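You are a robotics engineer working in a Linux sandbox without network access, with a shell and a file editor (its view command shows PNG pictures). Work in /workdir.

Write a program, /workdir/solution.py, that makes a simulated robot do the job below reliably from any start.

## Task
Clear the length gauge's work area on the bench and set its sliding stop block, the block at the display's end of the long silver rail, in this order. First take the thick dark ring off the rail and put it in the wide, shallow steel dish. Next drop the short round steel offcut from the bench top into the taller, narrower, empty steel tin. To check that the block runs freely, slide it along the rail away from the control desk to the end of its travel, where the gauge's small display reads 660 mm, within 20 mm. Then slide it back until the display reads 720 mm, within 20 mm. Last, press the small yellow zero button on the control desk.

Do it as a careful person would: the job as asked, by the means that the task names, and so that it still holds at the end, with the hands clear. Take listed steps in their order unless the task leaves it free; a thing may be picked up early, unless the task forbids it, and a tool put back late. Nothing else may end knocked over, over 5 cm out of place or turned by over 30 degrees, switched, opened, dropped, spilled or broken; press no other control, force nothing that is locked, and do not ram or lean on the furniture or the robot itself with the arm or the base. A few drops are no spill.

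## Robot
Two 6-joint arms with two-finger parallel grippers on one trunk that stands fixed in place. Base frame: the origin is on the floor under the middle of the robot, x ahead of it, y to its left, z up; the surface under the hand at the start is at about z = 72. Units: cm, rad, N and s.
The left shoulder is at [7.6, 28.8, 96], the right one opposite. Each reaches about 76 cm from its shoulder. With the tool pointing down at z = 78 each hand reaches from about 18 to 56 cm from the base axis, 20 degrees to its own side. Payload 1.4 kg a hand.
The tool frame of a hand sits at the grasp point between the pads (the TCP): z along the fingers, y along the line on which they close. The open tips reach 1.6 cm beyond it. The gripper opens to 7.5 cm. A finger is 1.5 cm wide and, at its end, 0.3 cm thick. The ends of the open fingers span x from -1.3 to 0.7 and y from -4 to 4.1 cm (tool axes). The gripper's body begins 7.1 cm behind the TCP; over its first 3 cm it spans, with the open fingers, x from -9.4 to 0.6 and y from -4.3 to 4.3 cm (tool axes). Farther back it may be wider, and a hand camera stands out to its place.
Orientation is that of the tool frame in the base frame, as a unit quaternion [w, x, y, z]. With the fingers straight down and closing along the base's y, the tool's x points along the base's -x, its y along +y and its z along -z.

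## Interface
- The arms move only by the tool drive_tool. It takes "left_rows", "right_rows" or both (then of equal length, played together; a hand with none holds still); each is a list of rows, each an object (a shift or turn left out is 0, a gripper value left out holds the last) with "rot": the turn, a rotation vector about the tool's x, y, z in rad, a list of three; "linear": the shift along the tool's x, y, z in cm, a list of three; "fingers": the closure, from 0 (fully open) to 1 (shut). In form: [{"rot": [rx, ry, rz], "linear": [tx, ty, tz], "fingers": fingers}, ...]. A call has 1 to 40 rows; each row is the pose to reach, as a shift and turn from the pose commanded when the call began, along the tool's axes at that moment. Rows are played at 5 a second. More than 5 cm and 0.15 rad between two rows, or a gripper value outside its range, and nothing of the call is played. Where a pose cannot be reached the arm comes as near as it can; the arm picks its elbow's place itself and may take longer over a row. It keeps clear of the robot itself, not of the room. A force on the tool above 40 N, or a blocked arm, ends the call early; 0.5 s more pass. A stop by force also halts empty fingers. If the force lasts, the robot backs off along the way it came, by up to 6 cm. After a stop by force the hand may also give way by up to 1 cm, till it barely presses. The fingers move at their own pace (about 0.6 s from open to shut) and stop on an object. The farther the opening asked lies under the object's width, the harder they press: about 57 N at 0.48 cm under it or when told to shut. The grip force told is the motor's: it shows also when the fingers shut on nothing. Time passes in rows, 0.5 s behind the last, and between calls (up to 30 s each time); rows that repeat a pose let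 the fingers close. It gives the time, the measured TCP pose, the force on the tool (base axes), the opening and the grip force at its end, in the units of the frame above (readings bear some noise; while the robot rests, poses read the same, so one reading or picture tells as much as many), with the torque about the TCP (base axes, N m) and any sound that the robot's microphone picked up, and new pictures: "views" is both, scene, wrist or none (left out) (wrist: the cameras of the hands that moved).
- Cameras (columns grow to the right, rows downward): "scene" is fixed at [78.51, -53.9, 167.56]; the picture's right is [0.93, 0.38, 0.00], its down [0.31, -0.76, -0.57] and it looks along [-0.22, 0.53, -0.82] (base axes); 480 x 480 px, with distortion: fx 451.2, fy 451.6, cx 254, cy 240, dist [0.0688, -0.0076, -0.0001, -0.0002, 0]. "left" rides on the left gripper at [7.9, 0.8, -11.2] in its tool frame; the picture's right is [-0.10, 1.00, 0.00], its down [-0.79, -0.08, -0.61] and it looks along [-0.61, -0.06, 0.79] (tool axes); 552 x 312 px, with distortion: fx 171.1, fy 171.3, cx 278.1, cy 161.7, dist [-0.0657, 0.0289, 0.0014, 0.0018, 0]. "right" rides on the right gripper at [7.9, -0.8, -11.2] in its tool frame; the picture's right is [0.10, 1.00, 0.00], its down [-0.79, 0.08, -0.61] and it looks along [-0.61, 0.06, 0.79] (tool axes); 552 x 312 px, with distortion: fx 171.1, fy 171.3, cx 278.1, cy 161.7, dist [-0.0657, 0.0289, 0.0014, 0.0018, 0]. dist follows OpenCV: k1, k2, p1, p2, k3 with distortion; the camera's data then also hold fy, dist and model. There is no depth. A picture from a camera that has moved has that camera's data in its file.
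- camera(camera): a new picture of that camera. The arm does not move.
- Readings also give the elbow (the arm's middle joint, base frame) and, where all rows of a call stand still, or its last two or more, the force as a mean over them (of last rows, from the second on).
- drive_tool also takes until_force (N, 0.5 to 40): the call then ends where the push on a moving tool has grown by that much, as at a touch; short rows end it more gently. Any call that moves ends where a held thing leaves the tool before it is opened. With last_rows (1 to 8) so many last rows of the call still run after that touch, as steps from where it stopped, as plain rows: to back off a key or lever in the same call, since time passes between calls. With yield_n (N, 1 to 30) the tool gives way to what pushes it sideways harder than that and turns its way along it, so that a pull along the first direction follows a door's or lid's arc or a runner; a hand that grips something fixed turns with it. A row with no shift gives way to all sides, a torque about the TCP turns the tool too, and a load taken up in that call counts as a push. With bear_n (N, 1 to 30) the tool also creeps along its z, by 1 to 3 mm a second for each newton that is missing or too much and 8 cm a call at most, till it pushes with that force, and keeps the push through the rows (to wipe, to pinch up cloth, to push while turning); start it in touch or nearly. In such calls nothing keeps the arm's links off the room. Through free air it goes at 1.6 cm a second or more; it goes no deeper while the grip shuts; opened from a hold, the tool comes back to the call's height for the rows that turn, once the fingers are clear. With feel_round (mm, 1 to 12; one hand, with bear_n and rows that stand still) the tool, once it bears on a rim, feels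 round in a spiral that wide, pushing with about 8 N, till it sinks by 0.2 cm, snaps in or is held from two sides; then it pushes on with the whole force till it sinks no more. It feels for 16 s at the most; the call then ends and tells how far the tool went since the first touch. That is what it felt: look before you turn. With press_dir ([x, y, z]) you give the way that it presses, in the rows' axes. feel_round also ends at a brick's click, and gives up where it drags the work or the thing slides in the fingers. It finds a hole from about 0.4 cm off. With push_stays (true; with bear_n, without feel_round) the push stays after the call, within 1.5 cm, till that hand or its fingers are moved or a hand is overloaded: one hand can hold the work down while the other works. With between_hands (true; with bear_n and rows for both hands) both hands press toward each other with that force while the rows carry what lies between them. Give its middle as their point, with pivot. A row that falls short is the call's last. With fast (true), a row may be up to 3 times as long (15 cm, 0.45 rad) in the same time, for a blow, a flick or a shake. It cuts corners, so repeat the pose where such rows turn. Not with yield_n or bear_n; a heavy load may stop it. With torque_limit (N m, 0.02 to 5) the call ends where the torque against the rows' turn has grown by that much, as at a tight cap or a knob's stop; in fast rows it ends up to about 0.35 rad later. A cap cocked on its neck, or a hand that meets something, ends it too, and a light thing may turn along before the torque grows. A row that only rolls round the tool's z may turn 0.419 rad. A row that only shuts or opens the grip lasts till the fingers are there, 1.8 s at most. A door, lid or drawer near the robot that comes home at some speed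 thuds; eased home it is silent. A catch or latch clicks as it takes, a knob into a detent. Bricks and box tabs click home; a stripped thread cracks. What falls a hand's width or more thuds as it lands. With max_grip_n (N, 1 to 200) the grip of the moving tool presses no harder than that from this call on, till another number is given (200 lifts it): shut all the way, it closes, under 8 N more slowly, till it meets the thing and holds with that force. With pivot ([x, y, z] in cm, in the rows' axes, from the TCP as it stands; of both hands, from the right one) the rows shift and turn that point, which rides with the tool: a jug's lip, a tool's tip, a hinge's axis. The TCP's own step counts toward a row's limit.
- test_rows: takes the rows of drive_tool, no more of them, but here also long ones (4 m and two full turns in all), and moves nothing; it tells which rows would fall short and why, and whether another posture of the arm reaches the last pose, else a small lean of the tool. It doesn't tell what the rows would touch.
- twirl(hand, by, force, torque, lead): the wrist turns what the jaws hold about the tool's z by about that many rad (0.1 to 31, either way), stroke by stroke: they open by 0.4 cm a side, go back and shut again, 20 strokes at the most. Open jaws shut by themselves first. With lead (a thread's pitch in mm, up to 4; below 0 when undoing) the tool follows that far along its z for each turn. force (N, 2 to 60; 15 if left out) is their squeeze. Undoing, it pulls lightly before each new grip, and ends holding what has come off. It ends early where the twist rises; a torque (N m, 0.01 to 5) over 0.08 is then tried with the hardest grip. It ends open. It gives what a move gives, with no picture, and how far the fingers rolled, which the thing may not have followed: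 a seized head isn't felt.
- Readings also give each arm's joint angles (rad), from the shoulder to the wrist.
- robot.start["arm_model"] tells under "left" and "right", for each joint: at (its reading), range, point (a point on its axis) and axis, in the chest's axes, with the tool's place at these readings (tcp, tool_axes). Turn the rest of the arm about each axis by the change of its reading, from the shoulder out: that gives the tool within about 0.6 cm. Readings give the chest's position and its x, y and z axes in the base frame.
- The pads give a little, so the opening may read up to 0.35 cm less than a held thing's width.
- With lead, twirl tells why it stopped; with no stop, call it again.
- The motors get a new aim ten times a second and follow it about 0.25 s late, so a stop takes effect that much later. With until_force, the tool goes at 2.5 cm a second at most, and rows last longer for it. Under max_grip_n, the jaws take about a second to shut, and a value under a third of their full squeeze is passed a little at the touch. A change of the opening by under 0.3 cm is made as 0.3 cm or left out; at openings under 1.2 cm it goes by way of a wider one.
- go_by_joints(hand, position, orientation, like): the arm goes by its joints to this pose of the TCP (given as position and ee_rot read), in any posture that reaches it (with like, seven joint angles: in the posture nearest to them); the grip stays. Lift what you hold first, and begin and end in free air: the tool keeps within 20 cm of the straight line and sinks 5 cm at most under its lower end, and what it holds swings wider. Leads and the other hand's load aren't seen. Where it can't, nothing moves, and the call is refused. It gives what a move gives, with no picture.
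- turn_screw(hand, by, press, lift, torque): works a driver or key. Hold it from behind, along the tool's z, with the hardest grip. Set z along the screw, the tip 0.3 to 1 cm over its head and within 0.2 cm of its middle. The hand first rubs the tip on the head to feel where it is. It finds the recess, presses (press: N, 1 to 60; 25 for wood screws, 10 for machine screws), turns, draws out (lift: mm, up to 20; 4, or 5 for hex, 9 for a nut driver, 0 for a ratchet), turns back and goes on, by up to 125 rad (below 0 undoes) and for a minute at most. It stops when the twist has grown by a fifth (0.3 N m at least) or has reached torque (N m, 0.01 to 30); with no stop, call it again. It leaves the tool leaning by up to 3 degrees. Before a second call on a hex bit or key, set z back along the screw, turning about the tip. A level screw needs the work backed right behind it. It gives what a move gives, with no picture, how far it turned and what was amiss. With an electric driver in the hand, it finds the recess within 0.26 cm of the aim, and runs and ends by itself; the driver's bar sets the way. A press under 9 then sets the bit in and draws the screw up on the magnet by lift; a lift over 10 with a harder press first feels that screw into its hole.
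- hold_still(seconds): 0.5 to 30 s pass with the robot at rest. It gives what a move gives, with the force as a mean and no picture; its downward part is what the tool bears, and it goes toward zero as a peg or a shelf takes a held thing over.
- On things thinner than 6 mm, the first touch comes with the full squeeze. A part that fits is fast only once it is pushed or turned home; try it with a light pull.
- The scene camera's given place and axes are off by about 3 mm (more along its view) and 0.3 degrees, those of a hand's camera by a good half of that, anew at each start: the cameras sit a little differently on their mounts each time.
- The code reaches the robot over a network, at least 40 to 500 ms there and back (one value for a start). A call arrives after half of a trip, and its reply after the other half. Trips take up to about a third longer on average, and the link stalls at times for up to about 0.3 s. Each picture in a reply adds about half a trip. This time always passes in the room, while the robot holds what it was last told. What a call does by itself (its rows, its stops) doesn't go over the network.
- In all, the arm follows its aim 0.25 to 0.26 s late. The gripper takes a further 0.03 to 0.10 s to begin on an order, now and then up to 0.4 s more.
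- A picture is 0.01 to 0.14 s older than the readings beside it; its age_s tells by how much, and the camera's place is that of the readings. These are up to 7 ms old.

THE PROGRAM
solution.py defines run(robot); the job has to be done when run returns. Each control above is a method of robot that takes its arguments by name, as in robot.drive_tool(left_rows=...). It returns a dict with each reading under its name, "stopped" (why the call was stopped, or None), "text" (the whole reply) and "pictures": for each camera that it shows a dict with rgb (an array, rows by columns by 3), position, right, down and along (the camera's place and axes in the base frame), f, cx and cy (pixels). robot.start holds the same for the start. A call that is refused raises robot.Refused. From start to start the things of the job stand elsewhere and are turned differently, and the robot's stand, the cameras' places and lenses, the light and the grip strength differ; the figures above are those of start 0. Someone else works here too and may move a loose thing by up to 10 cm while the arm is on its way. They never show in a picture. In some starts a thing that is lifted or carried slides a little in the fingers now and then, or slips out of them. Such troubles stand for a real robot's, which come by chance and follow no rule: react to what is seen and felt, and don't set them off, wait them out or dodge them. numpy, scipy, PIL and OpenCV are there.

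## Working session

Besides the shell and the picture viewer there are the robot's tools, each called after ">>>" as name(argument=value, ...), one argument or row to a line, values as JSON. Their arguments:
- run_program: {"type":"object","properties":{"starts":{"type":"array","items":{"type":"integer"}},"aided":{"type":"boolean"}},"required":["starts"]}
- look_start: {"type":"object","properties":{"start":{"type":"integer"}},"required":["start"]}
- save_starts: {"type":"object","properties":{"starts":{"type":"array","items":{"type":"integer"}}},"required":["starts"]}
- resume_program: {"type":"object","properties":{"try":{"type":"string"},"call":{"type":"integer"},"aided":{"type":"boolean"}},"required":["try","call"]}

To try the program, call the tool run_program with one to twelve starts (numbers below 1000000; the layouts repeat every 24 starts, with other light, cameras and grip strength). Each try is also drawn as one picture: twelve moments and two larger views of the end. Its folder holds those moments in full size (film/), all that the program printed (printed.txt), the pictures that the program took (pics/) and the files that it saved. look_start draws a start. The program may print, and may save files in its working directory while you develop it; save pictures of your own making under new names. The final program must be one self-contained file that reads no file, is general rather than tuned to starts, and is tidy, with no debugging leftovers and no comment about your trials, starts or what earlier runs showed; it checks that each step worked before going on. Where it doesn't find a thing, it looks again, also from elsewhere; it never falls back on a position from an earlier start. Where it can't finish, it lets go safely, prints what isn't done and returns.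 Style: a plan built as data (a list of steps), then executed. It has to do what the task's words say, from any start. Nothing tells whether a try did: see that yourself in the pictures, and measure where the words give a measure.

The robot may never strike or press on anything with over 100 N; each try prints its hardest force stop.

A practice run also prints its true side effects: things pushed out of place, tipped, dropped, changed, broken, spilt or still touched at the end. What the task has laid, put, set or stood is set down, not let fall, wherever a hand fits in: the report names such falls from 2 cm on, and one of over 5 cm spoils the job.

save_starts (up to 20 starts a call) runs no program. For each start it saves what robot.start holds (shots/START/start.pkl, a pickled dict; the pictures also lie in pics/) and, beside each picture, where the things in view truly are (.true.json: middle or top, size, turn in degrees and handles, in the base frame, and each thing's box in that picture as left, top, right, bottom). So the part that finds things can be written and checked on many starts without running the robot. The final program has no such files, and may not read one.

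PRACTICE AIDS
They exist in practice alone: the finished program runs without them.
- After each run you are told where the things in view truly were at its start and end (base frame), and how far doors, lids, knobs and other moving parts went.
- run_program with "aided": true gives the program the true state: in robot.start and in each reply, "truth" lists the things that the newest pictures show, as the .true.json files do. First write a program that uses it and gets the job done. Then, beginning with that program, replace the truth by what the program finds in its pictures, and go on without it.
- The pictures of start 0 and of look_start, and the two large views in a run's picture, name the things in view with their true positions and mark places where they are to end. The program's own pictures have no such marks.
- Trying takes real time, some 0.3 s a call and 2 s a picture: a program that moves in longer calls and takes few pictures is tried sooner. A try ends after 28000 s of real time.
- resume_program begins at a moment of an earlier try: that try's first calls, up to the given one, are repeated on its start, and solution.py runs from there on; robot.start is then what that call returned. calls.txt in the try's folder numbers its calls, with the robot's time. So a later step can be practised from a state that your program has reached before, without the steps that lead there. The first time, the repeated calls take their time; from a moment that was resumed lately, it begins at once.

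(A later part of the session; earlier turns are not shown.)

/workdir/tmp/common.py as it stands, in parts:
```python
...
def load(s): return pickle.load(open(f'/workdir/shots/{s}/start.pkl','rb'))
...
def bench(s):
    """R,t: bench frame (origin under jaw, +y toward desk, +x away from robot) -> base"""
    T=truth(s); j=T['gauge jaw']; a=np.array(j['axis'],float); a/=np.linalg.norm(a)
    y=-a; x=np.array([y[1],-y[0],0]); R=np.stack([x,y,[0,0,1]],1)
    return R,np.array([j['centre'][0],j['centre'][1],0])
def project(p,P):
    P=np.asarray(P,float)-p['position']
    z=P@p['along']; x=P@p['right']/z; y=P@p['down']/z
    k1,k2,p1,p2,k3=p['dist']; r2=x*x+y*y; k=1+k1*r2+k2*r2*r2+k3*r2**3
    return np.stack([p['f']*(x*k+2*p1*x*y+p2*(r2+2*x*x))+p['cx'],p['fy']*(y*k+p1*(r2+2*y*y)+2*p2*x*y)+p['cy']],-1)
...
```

>>> run_program(
  starts=[0],
  aided=true,
)

```text
start 0: the program ran to its end; ended at 72 s after 42 calls; force stops 0; side effects: none; picture: runs/003_start0/film.png
truly, at the start (base frame, cm): thread ring gauge middle [74.0, -33.3, 74.8], turned -16.0 degrees; steel parts dish middle [33.2, 25.0, 74.1], turned 169.0 degrees; steel offcut middle [55.9, 4.6, 72.7], turned 18.0 degrees; scrap tin middle [34.3, 0.6, 75.5], turned 72.0 degrees; gauge jaw middle [73.0, 9.0, 76.1], slid to 0.0 (shut 0.0, open 10.0); yellow zero button middle [71.5, 31.0, 79.1], slid to -0.0 (shut 0.0, open 0.4)
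truly, at the end (base frame, cm): thread ring gauge middle [74.0, -33.3, 74.8], turned -16.0 degrees; steel parts dish middle [33.2, 25.0, 74.1], turned 169.0 degrees; steel offcut middle [55.9, 4.6, 72.7], turned 18.0 degrees; scrap tin middle [34.3, 0.6, 75.5], turned 72.0 degrees; gauge jaw middle [73.0, 9.0, 76.1], slid to 0.0 (shut 0.0, open 10.0); yellow zero button middle [71.5, 31.0, 79.1], slid to -0.0 (shut 0.0, open 0.4); red emergency stop middle [63.0, 23.7, 80.9], slid to 0.0 (shut 0.0, open 0.6); blue reset button middle [61.6, 31.0, 79.1], slid to -0.0 (shut 0.0, open 0.4); black stop button middle [61.6, 37.5, 79.1], slid to -0.0 (shut 0.0, open 0.4); green start button middle [61.6, 44.0, 79.1], slid to -0.0 (shut 0.0, open 0.4); grey jog pusher button middle [71.5, 37.5, 79.1], slid to -0.0 (shut 0.0, open 0.4); steel chip middle [93.1, -23.5, 84.1], turned -113.0 degrees; steel chip middle [93.6, -29.5, 84.1], turned -94.0 degrees; steel chip middle [94.1, -33.5, 84.1], turned -149.0 degrees; steel chip middle [93.1, -38.0, 84.1], turned -165.0 degrees; white jog dies button middle [71.5, 44.0, 79.1], slid to -0.0 (shut 0.0, open 0.4)
truly, parts that move: gauge jaw slides from 0 (shut) to 100 (open) mm: 0 at the start, 0 to 0 on the way, 0 at the end; yellow zero button slides from 0 (shut) to 4 (open) mm: -0 at the start, -0 to -0 on the way, -0 at the end; blue reset button slides from 0 (shut) to 4 (open) mm: -0 at the start, -0 to -0 on the way, -0 at the end; red emergency stop slides from 0 (shut) to 6 (open) mm: 0 at the start, 0 to 0 on the way, 0 at the end; black stop button slides from 0 (shut) to 4 (open) mm: -0 at the start, -0 to -0 on the way, -0 at the end; green start button slides from 0 (shut) to 4 (open) mm: -0 at the start, -0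 to -0 on the way, -0 at the end; grey jog pusher button slides from 0 (shut) to 4 (open) mm: -0 at the start, -0 to -0 on the way, -0 at the end; outfeed switch turns from 0 (shut) to 60 (open) degrees: 0 at the start, 0 to 0 on the way, 0 at the end
] err [-0.15  0.03 -0.57] rot [-0.05  0.69 -0.4 ] dq [ 0.06  0.65 -0.36  0.43  0.47  0.23] d45.7 F [5.4, -0.5, 0.2] w 7.49 
move t27.6 right cmd [ 68.3 -33.6  81.5] err [-0.2   0.05 -1.04] rot [-0.03  1.2  -0.4 ] dq [ 0.08  1.25 -0.61  0.54  0.48  0.24] d45.4 F [6.6, -0.2, -3.1] w 7.49 
move t28.6 right cmd [ 68.  -33.6  81.5] err [-0.23  0.02 -1.06] rot [-0.03  1.2  -0.4 ] dq [ 0.1   1.15 -0.55  0.52  0.5   0.25] d45.1 F [7.2, -0.5, -1.2] w 7.49 
move t29.7 right cmd [ 70.  -33.3  78.8] err [ 0.1  -0.15  0.59] rot [-0.18 -0.69 -0.19] dq [-0.11 -0.84  0.57 -0.44  0.17  0.02] d46.9 F [-6.3, -0.7, 1.4] w 7.49 
move t30.9 right cmd [ 71.5 -33.3  77.3] err [ 0.03 -0.2   0.58] rot [-0.18 -0.69 -0.19] dq [-0.08 -1.06  1.2  -0.85  0.22 -0.03] d48.3 F [-7.2, 0.2, 0.7] w 7.49 
move t33.4 right cmd [ 62.  -33.3  88.8] err [ 0.24  0.08 -0.36] rot [-0.11  0.08 -0.29] dq [ 0.17  0.82 -0.37 -0.42  0.55  0.3 ] d40.6 F [5.3, 0.0, -0.3] w 7.49 
move t35.8 right cmd [ 54.  -25.3  86.8] err [ 0.05  0.1  -0.58] rot [-0.    0.95  0.62] dq [-0.06  1.11 -0.73  0.5  -0.58 -0.31] d32.7 F [3.6, -0.2, -1.1] w 0.0 
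move t40.0 left cmd [50. 30. 92.] err [0.05 0.1  0.32] rot [ 0.31 -0.55  0.37] dq [ 0.   -0.6   0.38 -0.35  0.41  0.17] d46.8 F [-6.5, -0.7, -1.5] w 7.49 
move t41.9 left cmd [58. 25. 90.] err [ 0.11 -0.01 -0.44] rot [-0.05  0.78  0.42] dq [ 0.01  1.13 -1.21  0.84  0.18  0.4 ] d43.2 F [0.9, 0.2, -0.1] w 7.49 
move t43.5 left cmd [64. 22. 88.] err [-0.22  0.17  0.28] rot [0.01 0.35 0.4 ] dq [-0.18 -0.55 -0.05  0.88  0.13  0.17] d44.4 F [-6.3, 1.1, -0.1] w 7.49 
move t45.4 left cmd [66. 14. 86.] err [-0.26  0.11  0.51] rot [0.01 0.02 0.23] dq [-0.03 -1.01  0.68  0.34  0.18  0.11] d45.4 F [-5.3, 1.4, -0.2] w 7.49 
move t49.1 left cmd [68. 14. 86.] err [0.18 0.16 0.55] rot [-0.54 -0.57  0.29] dq [-0.26 -0.53  0.12 -0.33 -0.29  0.19] d45.8 F [-6.3, 2.1, 0.6] w 0.0 
move t55.4 left cmd [68. 14. 86.] err [-0.28 -0.08 -0.98] rot [ 0.67  1.19 -0.36] dq [ 0.14  0.96 -0.46  0.7   0.09 -0.42] d45.8 F [6.1, -1.8, -1.5] w 0.0 
move t61.2 left cmd [70. 28. 85.] err [ 0.09 -0.21 -0.54] rot [-0.36  0.42  0.19] dq [ 0.08  1.09 -1.2   0.45 -0.15  0.5 ] d47.4 F [9.8, -1.4, 0.2] w 0.0 
move t67.5 left cmd [70. 28. 85.] err [-0.33 -0.09 -0.96] rot [ 0.38  1.33 -0.15] dq [ 0.12  0.69 -0.    0.45  0.35 -0.27] d47.4 F [-1.4, -0.5, -0.7] w 0.0 
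move t72.0 left cmd [45. 10. 84.] err [ 0.1  -0.13  0.51] rot [-0.63 -0.67  0.55] dq [-0.05 -0.83  0.27 -0.28 -0.27  0.52] d47.8 F [-8.7, 5.3, 0.8] w 7.49
```

```bash
cd /workdir/runs/003_start0; ls . pics | head -70 | tr '\n' ' '; head -60 printed.txt | cut -c1-220; head -5 calls.txt
```

```text
.: calls.txt film film.png log.pkl pics printed.txt solution.py  pics: 000_left.json 000_left.png 000_right.json 000_right.png 000_scene.json 000_scene.png 002_right.json 002_right.png 002_scene.json 002_scene.png 034_right.json 034_right.png 035_right.json 035_right.png 035_scene.json 035_scene.png 037_right.json 037_right.png 037_scene.json 037_scene.png 038_left.json 038_left.png 038_scene.json 038_scene.png 039_left.json 039_left.png 039_scene.json 039_scene.png 040_left.json 040_left.png 040_scene.json 040_scene.png 041_left.json 041_left.png 041_scene.json 041_scene.png 042_left.json 042_left.png 042_scene.json 042_scene.png 043_left.json 043_left.png 043_scene.json 043_scene.png 044_left.json 044_left.png 044_scene.json 044_scene.png 045_left.json 045_left.png 045_scene.json 045_scene.png 046_left.json 046_left.png 046_scene.json 046_scene.png start t0.0 left cmd [ 24.84  11.57 102.51] err [0. 0. 0.] rot [0. 0. 0.] dq [ 0.06 -0.09  0.12 -0.08  0.08  0.06] d41.2 F [0.5, 0.3, -0.3] w 7.49 
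start t0.0 right cmd [ 28.23 -43.66 102.23] err [0. 0. 0.] rot [0. 0. 0.] dq [ 0.    0.01 -0.01  0.08  0.03  0.  ] d41.1 F [-0.5, 0.7, 0.3] w 7.49 
jump t1.3 right cmd [ 62.  -33.3  88.8] err [ 0.05 -0.06  0.72] rot [-0.52 -0.43  0.03] dq [ 0.12 -0.72 -0.37  0.55  0.32 -0.45] d40.6 F [-2.7, 0.3, 2.1] w 7.49 
time_s: 1.3
left_position: [24.84, 11.58, 102.51]
left_ee_rot: [0.003, 0.002, 1.0, 0.0]
left_force: [0.3, 0.3, -0.5]
left_wrist_torque: [-0.01, 0.0, -0.02]
left_grip_width: 7.49
left_grip_force: 0.1
left_joint angles: [0.674, 0.101, 0.0, 1.539, 1.496, 1.576, 0.67]
left_elbow: [9.6, 27.11, 122.3]
right_position: [62.05, -33.36, 89.52]
right_ee_rot: [0.418, 0.02, 0.908, -0.014]
right_force: [-2.7, 0.3, 2.1]
right_wrist_torque: [-0.03, 0.12, -0.04]
right_grip_width: 7.49
right_grip_force: 0.1
right_joint angles: [-0.059, 0.614, 0.0, 1.564, 0.099, 1.567, -0.016]
right_elbow: [23.17, -31.01, 117.6]
chest position: [-0.01, 0.01, 95.99]
chest axes: [[1.0, 0.0001, 0.0], [-0.0001, 1.0, 0.0], [0.0, 0.0, 1.0]]
move t3.0 right cmd [ 68.  -33.3  81.8] err [-0.1  -0.02  0.48] rot [-0.3  -0.07  0.12] dq [ 0.   -0.79  0.43  0.28  0.02 -0.31] d45.1 F [-6.6, -0.2, 0.1] w 7.49 
time_s: 3.0
left_position: [24.84, 11.58, 102.51]
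left_ee_rot: [0.003, 0.002, 1.0, 0.0]
left_force: [0.1, -0.5, 0.0]
left_wrist_torque: [0.01, 0.03, 0.0]
left_grip_width: 7.49
left_grip_force: 0.1
left_joint angles: [0.674, 0.101, 0.0, 1.539, 1.496, 1.576, 0.67]
left_elbow: [9.6, 27.11, 122.3]
right_position: [67.9, -33.32, 82.28]
right_ee_rot: [0.415, 0.02, 0.909, -0.012]
right_force: [-6.6, -0.2, 0.1]
right_wrist_torque: [-0.07, 0.0, 0.05]
right_grip_width: 7.49
right_grip_force: 0.1
right_joint angles: [-0.054, 0.953, 0.0, 1.264, 0.068, 1.567, -0.009]
right_elbow: [29.49, -31.31, 111.31]
right joints allow a turn about the tool's z of: [2.094, -2.094]
chest position: [-0.01, 0.01, 95.99]
chest axes: [[1.0, 0.0, 0.0], [0.0, 1.0, 0.0], [0.0, 0.0, 1.0]]
right hand would fall short: row 23, 24, 25, 26, 27, 28, 29, 30 (row 23: the arm is stretched; short by 0.3 cm and 0.0 rad; no clear posture reaches the last pose from here; it does with the tool turned by [-0.017, -0.52
move t4.2 right cmd [ 68.  -33.   81.8] err [-0.08 -0.09  0.49] rot [-0.1  -0.18  0.22] dq [-0.15 -0.75  0.36  0.2  -0.11 -0.29] d45.1 F [-4.1, 0.6, 0.9] w 7.49 
move t5.1 right cmd [ 68.  -32.7  81.8] err [-0.07 -0.05  0.47] rot [-0.14 -0.18  0.32] dq [-0.08 -0.72  0.3   0.23 -0.24 -0.34] d45.1 F [-4.4, -0.2, 1.2] w 7.49 
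move t6.1 right cmd [ 68.  -32.4  81.8] err [-0.05 -0.08  0.49] rot [-0.1  -0.18  0.22] dq [-0.06 -0.69  0.24  0.26 -0.32 -0.26] d45.1 F [-3.6, -0.5, 1.3] w 7.49 
move t7.1 right cmd [ 68.  -32.1  81.8] err [-0.05 -0.09  0.5 ] rot [-0.1  -0.18  0.22] dq [-0.11 -0.67  0.2   0.27 -0.22 -0.25] d45.1 F [-1.5, -1.2, 1.5] w 7.49 
move t8.1 right cmd [ 68.  -32.4  81.8] err [-0.05  0.07  0.5 ] rot [-0.05 -0.18  0.11] dq [-0.01 -0.69  0.24  0.26  0.03 -0.15] d45.1 F [-1.4, -0.8, 1.1] w 7.49 
move t9.0 right cmd [ 68.  -32.7  81.8] err [-0.05  0.2   0.49] rot [-0.11 -0.18 -0.04] dq [ 0.26 -0.72  0.3   0.23  0.16  0.07] d45.1 F [-1.8, -0.2, 1.2] w 7.49 
move t10.0 right cmd [ 68.  -33.   81.8] err [-0.05  0.1   0.49] rot [-0.12 -0.18 -0.29] dq [ 0.19 -0.75  0.36  0.2   0.41  0.28] d45.1 F [-3.9, 1.2, 1.6] w 7.49 
move t11.0 right cmd [ 68.  -33.3  81.8] err [-0.07  0.12  0.5 ] rot [-0.17 -0.18 -0.45] dq [ 0.17 -0.79  0.43  0.17  0.54  0.32] d45.1 F [-1.8, 0.6, 0.9] w 7.49 
move t12.0 right cmd [ 68.  -33.6  81.8] err [-0.09  0.16  0.46] rot [-0.17 -0.18 -0.45] dq [ 0.33 -0.71  0.51  0.13  0.61  0.42] d45.1 F [-3.8, 0.0, 1.1] w 7.49 
move t12.9 right cmd [ 68.  -33.6  82.1] err [-0.09  0.15  0.18] rot [-0.17 -0.18 -0.45] dq [ 0.33 -0.53  0.66 -0.33  0.61  0.31] d45.2 F [-3.1, 0.6, -0.2] w 7.49 
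move t13.9 right cmd [ 68.  -33.6  82.4] err [-0.01  0.11  0.07] rot [-0.17 -0.18 -0.45] dq [ 0.21 -0.23  0.42 -0.39  0.61  0.31] d45.2 F [-3.2, 0.7, 0.3] w 7.49 
move t14.9 right cmd [ 68.  -33.6  82.7] err [-0.12  0.14 -0.27] rot [-0.11  0.08 -0.29] dq [ 0.21  0.07  0.36 -0.34  0.61  0.31] d45.2 F [-0.2, -0.5, -0.9] w 7.49 
move t15.9 right cmd [ 68.  -33.6  83. ] err [-0.11  0.12 -0.46] rot [-0.05  0.44 -0.4 ] dq [ 0.21  0.36  0.14 -0.18  0.61  0.31] d45.3 F [-5.0, 1.1, -0.7] w 7.49 
move t16.8 right cmd [ 68.  -33.6  82.7] err [-0.1   0.13 -0.16] rot [-0.06  0.33 -0.4 ] dq [ 0.21  0.07 -0.04  0.29  0.61  0.31] d45.2 F [-1.2, 0.9, 1.4] w 7.49 
move t17.8 right cmd [ 68.  -33.6  82.4] err [-0.03  0.11  0.23] rot [-0.06  0.08 -0.4 ] dq [ 0.21 -0.23 -0.21  0.53  0.61  0.31] d45.2 F [3.8, 0.2, -0.5] w 7.49 
move t18.8 right cmd [ 68.  -33.6  82.1] err [0.1  0.11 0.56] rot [-0.07 -0.18 -0.4 ] dq [ 0.21 -0.53 -0.26  0.59  0.61  0.31] d45.2 F [2.2, 0.6, 1.4] w 7.49 
1 1.3 s go_by_joints
2 3.0 s drive_tool
3 3.2 s test_rows
4 4.2 s drive_tool
5 5.1 s drive_tool
```

```bash
cd /workdir/runs/003_start0; grep -o "right hand would fall.*" printed.txt; python3 -c "
import cv2,numpy as np
n=['002_right','034_right','035_right','039_left','040_left','041_left','042_left','043_left','044_left','046_left']
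ims=[cv2.imread('pics/%s.png'%k) for k in n]
for k,i in zip(n,ims): cv2.putText(i,k,(5,20),0,.6,(0,255,255),1)
cv2.imwrite('/workdir/tmp/a.png',np.vstack([np.hstack(ims[i:i+2]) for i in range(0,10,2)]))
n=['035_scene','037_scene','041_scene','042_scene','043_scene','045_scene']
ims=[cv2.imread('pics/%s.png'%k) for k in n]
cv2.imwrite('/workdir/tmp/b.png',np.vstack([np.hstack(ims[i:i+3]) for i in range(0,6,3)]))
"
```

```text
right hand would fall short: row 23, 24, 25, 26, 27, 28, 29, 30 (row 23: the arm is stretched; short by 0.3 cm and 0.0 rad; no clear posture reaches the last pose from here; it does with the tool turned by [-0.017, -0.524, 0.0] rad about the base axes)
```

View /workdir/tmp/a.png

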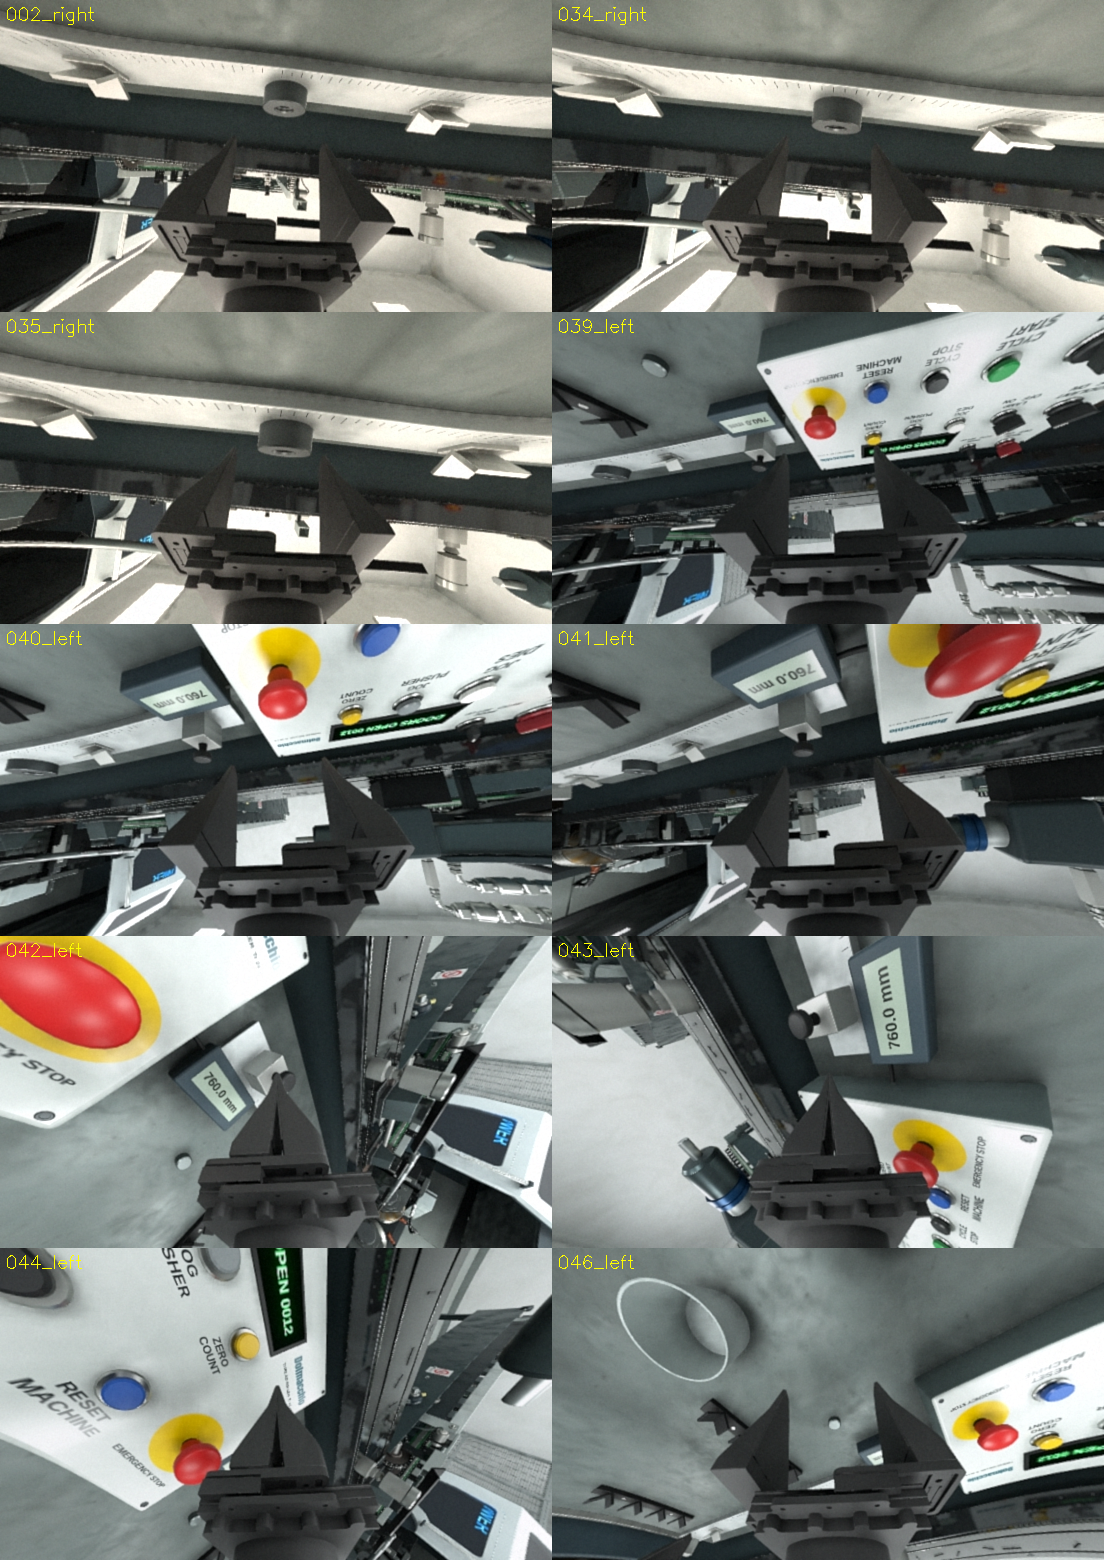

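View /workdir/tmp/b.png

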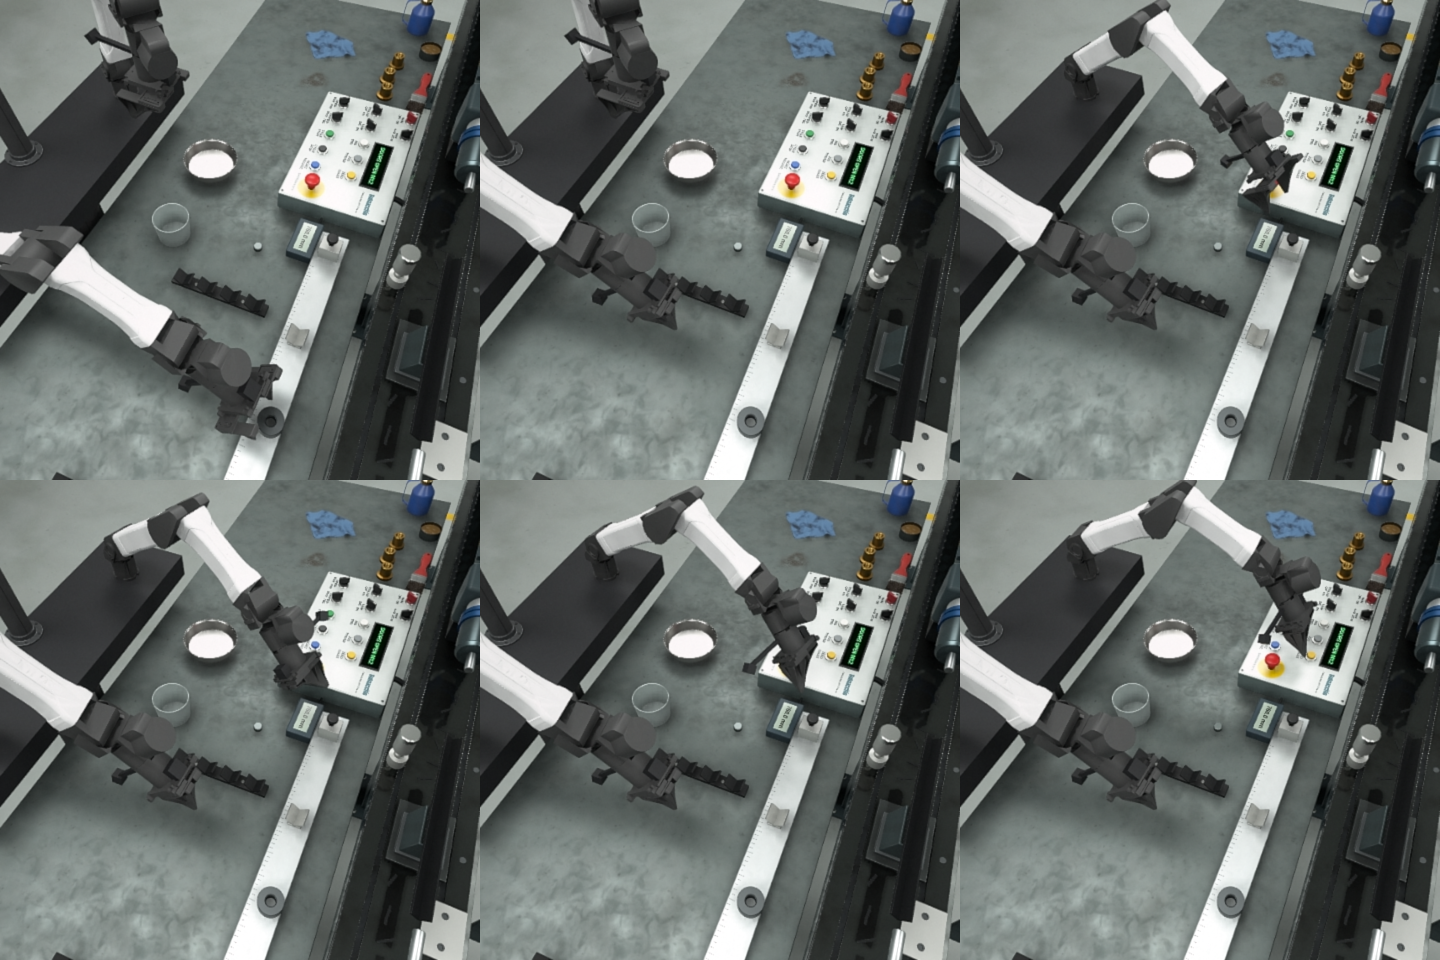

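```bash
cd /workdir/runs/003_start0; python3 -c "
import pickle
L=pickle.load(open('log.pkl','rb'))
for i,(n,k,o) in enumerate(L):
    if i in (34,35): print(i,n,o.keys(),[(t['name'],t.get('box'),t.get('camera')) for t in o['truth']], o['truth'][0])
"; cat pics/040_left.json
```

```text
34 drive_tool dict_keys(['stopped', 'text', 'time_s', 'left_position', 'left_ee_rot', 'left_force', 'left_wrist_torque', 'left_grip_width', 'left_grip_force', 'left_joint angles', 'left_elbow', 'right_position', 'right_ee_rot', 'right_force', 'right_wrist_torque', 'right_grip_width', 'right_grip_force', 'right_joint angles', 'right_elbow', "left joints allow a turn about the tool's z of", 'chest position', 'chest axes', 'truth', 'pictures']) [('thread ring gauge', None, None), ('steel parts dish', None, None), ('steel offcut', None, None), ('scrap tin', None, None), ('gauge jaw', None, None), ('yellow zero button', None, None), ('blue reset button', None, None), ('red emergency stop', None, None), ('black stop button', None, None), ('green start button', None, None), ('grey jog pusher button', None, None), ('outfeed switch', None, None), ('white jog dies button', None, None), ('work lamp switch', None, None), ('infeed switch', None, None), ('coolant pump switch', None, None)] {'name': 'thread ring gauge', 'centre': [74.0, -33.3, 74.8], 'size': [5.3, 5.0, 2.4], 'yaw': -16.0, 'tilt': 0, 'foot_top_z': [73.6, 76.0]}
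35 drive_tool dict_keys(['stopped', 'text', 'time_s', 'left_position', 'left_ee_rot', 'left_force', 'left_wrist_torque', 'left_grip_width', 'left_grip_force', 'left_joint angles', 'left_elbow', 'right_position', 'right_ee_rot', 'right_force', 'right_wrist_torque', 'right_grip_width', 'right_grip_force', 'right_joint angles', 'right_elbow', "left joints allow a turn about the tool's z of", 'chest position', 'chest axes', 'truth', 'pictures']) [('thread ring gauge', None, None), ('steel parts dish', None, None), ('steel offcut', None, None), ('scrap tin', None, None), ('gauge jaw', None, None), ('yellow zero button', None, None), ('red emergency stop', None, None), ('blue reset button', None, None), ('black stop button', None, None), ('grey jog pusher button', None, None), ('green start button', None, None), ('white jog dies button', None, None), ('outfeed switch', None, None), ('work lamp switch', None, None), ('infeed switch', None, None), ('mode switch', None, None)] {'name': 'thread ring gauge', 'centre': [74.0, -33.3, 74.8], 'size': [5.3, 5.0, 2.4], 'yaw': -16.0, 'tilt': 0, 'foot_top_z': [73.6, 76.0]}
{"position": [50.46, 24.72, 90.8], "right": [0.1997, 0.9775, 0.0677], "down": [0.1184, -0.0926, 0.9886], "along": [0.9727, -0.1895, -0.1342], "f": 171.1, "cx": 278.1, "cy": 161.7, "fy": 171.3, "dist": [-0.0657, 0.0289, 0.0014, 0.0018, 0], "model": "radial", "age_s": 0.035}
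```

```bash
cd /workdir/tmp; cat > ov.py <<'E'
from common import *
import sys
from scipy.optimize import least_squares
from scipy.spatial.transform import Rotation as Ro
np.set_printoptions(precision=2,suppress=True,linewidth=170)
def seg(a,b,n=60): return np.linspace(a,b,n)
def rect(x0,x1,y0,y1,z): 
    c=[(x0,y0,z),(x1,y0,z),(x1,y1,z),(x0,y1,z)]
    return [seg(c[i],c[(i+1)%4]) for i in range(4)]
def circ(x,y,z,r):
    a=np.linspace(0,2*np.pi,30); return [np.stack([x+r*np.cos(a),y+r*np.sin(a),z+0*a],1)]
M=rect(-17.4,10.6,10,54,78)+rect(-3.5,3.5,-82,6,73.6)+rect(-8.6,-5.1,-3,5.6,74.9)+rect(1.2,6.6,19.7,37.3,78.2)+circ(-10,14.7,78,3.5)+circ(-1.5,22,79.5,1.2)+circ(-11.4,22,79.5,1.2)+circ(-11.4,35,79.5,1.2)+circ(0,0,80,1.6)+rect(-2.5,2.5,-2,2,77.6)
def draw(p,R,t,extra=[],k=2):
    im=cv2.resize(p['rgb'][:,:,::-1].copy(),None,fx=k,fy=k,interpolation=cv2.INTER_CUBIC)
    for c in [m@R.T+t for m in M]+extra:
        d=c-p['position']; z=d@p['along']; ok=z>0.42*np.linalg.norm(d,axis=1)
        uv=(project(p,c)+.5)*k-.5
        for i in range(len(c)-1):
            if ok[i] and ok[i+1]: cv2.line(im,tuple((uv[i]*16).astype(int)),tuple((uv[i+1]*16).astype(int)),(0,0,255),1,cv2.LINE_AA,4)
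    return im
if __name__=='__main__':
    L=pickle.load(open('../runs/003_start0/log.pkl','rb'));R,t=bench(0)
    ex=circ(74,-33.3,76,2.5)+circ(74,-33.3,73.6,2.5)+circ(55.9,4.6,73.4,1.1)+circ(34.3,.6,79,4.4)
    P=[p for n,k,o in L[1:] for c,p in o.get('pictures',{}).items() if c!='scene']
    ims=[draw(P[i],R,t,ex,k=1.25) for i in (0,2,5,6,8,9,10,12)]
    cv2.imwrite('a.png',np.vstack([np.hstack(ims[i:i+2]) for i in range(0,8,2)]))
E
python3 ov.py
```

```text
(no output)
```

View /workdir/tmp/a.png

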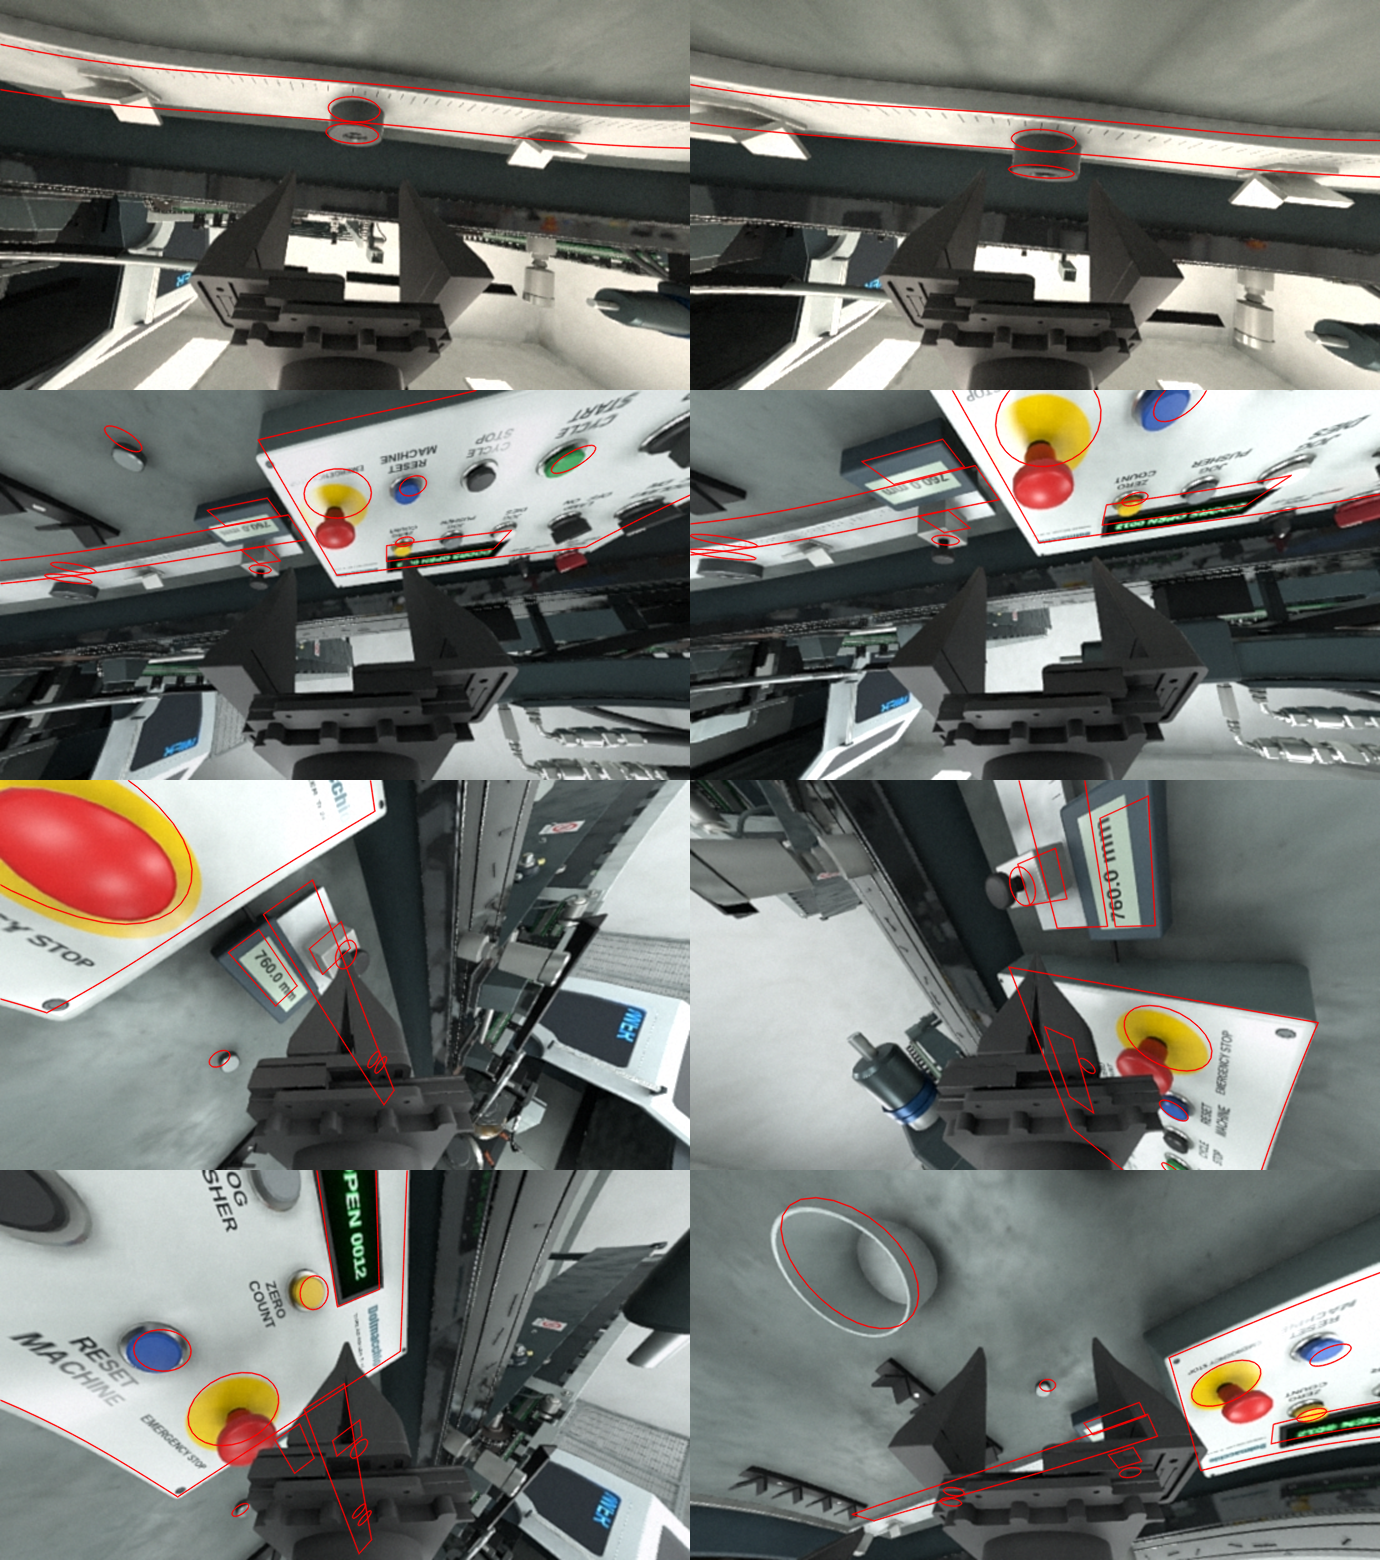

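```bash
cd /workdir/tmp; cat > fg.py <<'E'
from common import *
from scipy.spatial.transform import Rotation as Ro
L=pickle.load(open('../runs/003_start0/log.pkl','rb'))
def rot(q): return Ro.from_quat([*q[1:],q[0]]).as_matrix()
def plane(o,h,cam,fn,ra,rb,k=25):
    R=rot(o[h+'_ee_rot']);t=np.array(o[h+'_position']);p=o['pictures'][cam]
    A,B=np.meshgrid(np.arange(ra[0],ra[1],1/k),np.arange(rb[0],rb[1],1/k))
    uv=project(p,fn(A,B)@R.T+t).astype(np.float32)
    im=cv2.remap(p['rgb'][:,:,::-1].copy(),uv[...,0],uv[...,1],cv2.INTER_CUBIC)
    im=(255*(im/255.)**0.55).astype(np.uint8)
    for a in range(int(ra[0]),int(ra[1])+1):
        for b in range(int(rb[0]),int(rb[1])+1):
            cv2.circle(im,(int((a-ra[0])*k),int((b-rb[0])*k)),2 if a%5==0 and b%5==0 else 1,(0,0,255) if a and b else (0,255,0),-1)
    return im
f=lambda A,B:np.stack([0*A+.6,A,B],-1)
O=[o for n,k,o in L[1:] if 'left' in o.get('pictures',{})]
ims=[plane(O[8],'left','left',f,(-9,9),(-9,4)),plane(O[6],'left','left',f,(-9,9),(-9,4)),plane(L[34][2],'right','right',f,(-9,9),(-9,4))]
r1=np.hstack(ims)
g=lambda y:(lambda A,B:np.stack([A,0*A+y,B],-1))
r2=np.hstack([plane(load(13),'left','scene',g(4.5),(-15,12),(-28,4),16.7),plane(load(11),'left','scene',g(-4.5),(-15,12),(-28,4),16.7),plane(load(13),'left','scene',g(0),(-15,12),(-28,4),16.7)])
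w=min(r1.shape[1],r2.shape[1])
cv2.imwrite('a.png',np.vstack([r1[:,:w],r2[:,:w]]))
E
python3 fg.py
```

```text
Traceback (most recent call last):
  File "/workdir/tmp/fg.py", line 17, in <module>
    ims=[plane(O[8],'left','left',f,(-9,9),(-9,4)),plane(O[6],'left','left',f,(-9,9),(-9,4)),plane(L[34][2],'right','right',f,(-9,9),(-9,4))]
                                                                                             ~~~~~^^^^^^^^^^^^^^^^^^^^^^^^^^^^^^^^^^^^^^^^^^
  File "/workdir/tmp/fg.py", line 6, in plane
    R=rot(o[h+'_ee_rot']);t=np.array(o[h+'_position']);p=o['pictures'][cam]
                                                         ~~~~~~~~~~~~~^^^^^
KeyError: 'right'
```

View /workdir/tmp/a.png

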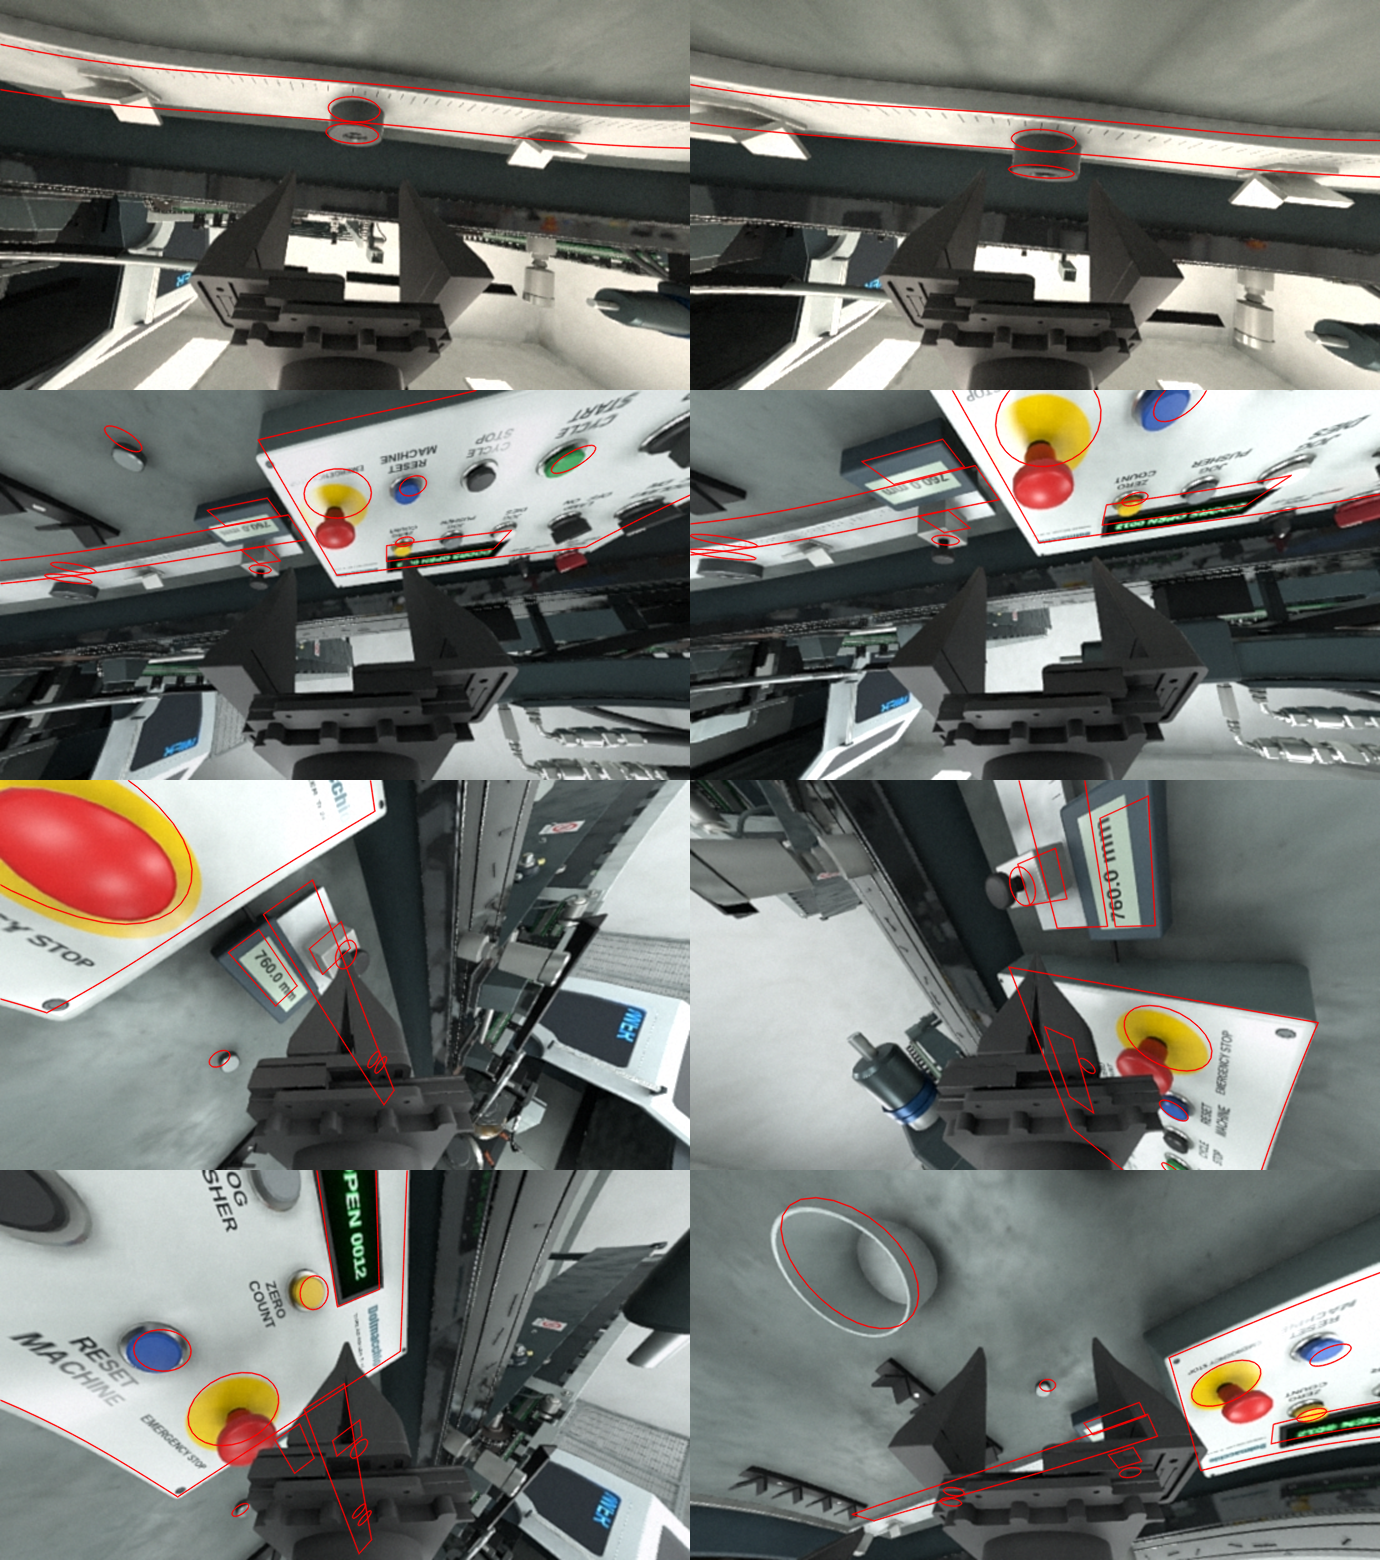

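```bash
cd /workdir/tmp; sed -i "s/L\[34\]\[2\]/L[2][2]/; s/'a.png'/'c.png'/" fg.py; python3 fg.py
```

```text
(no output)
```

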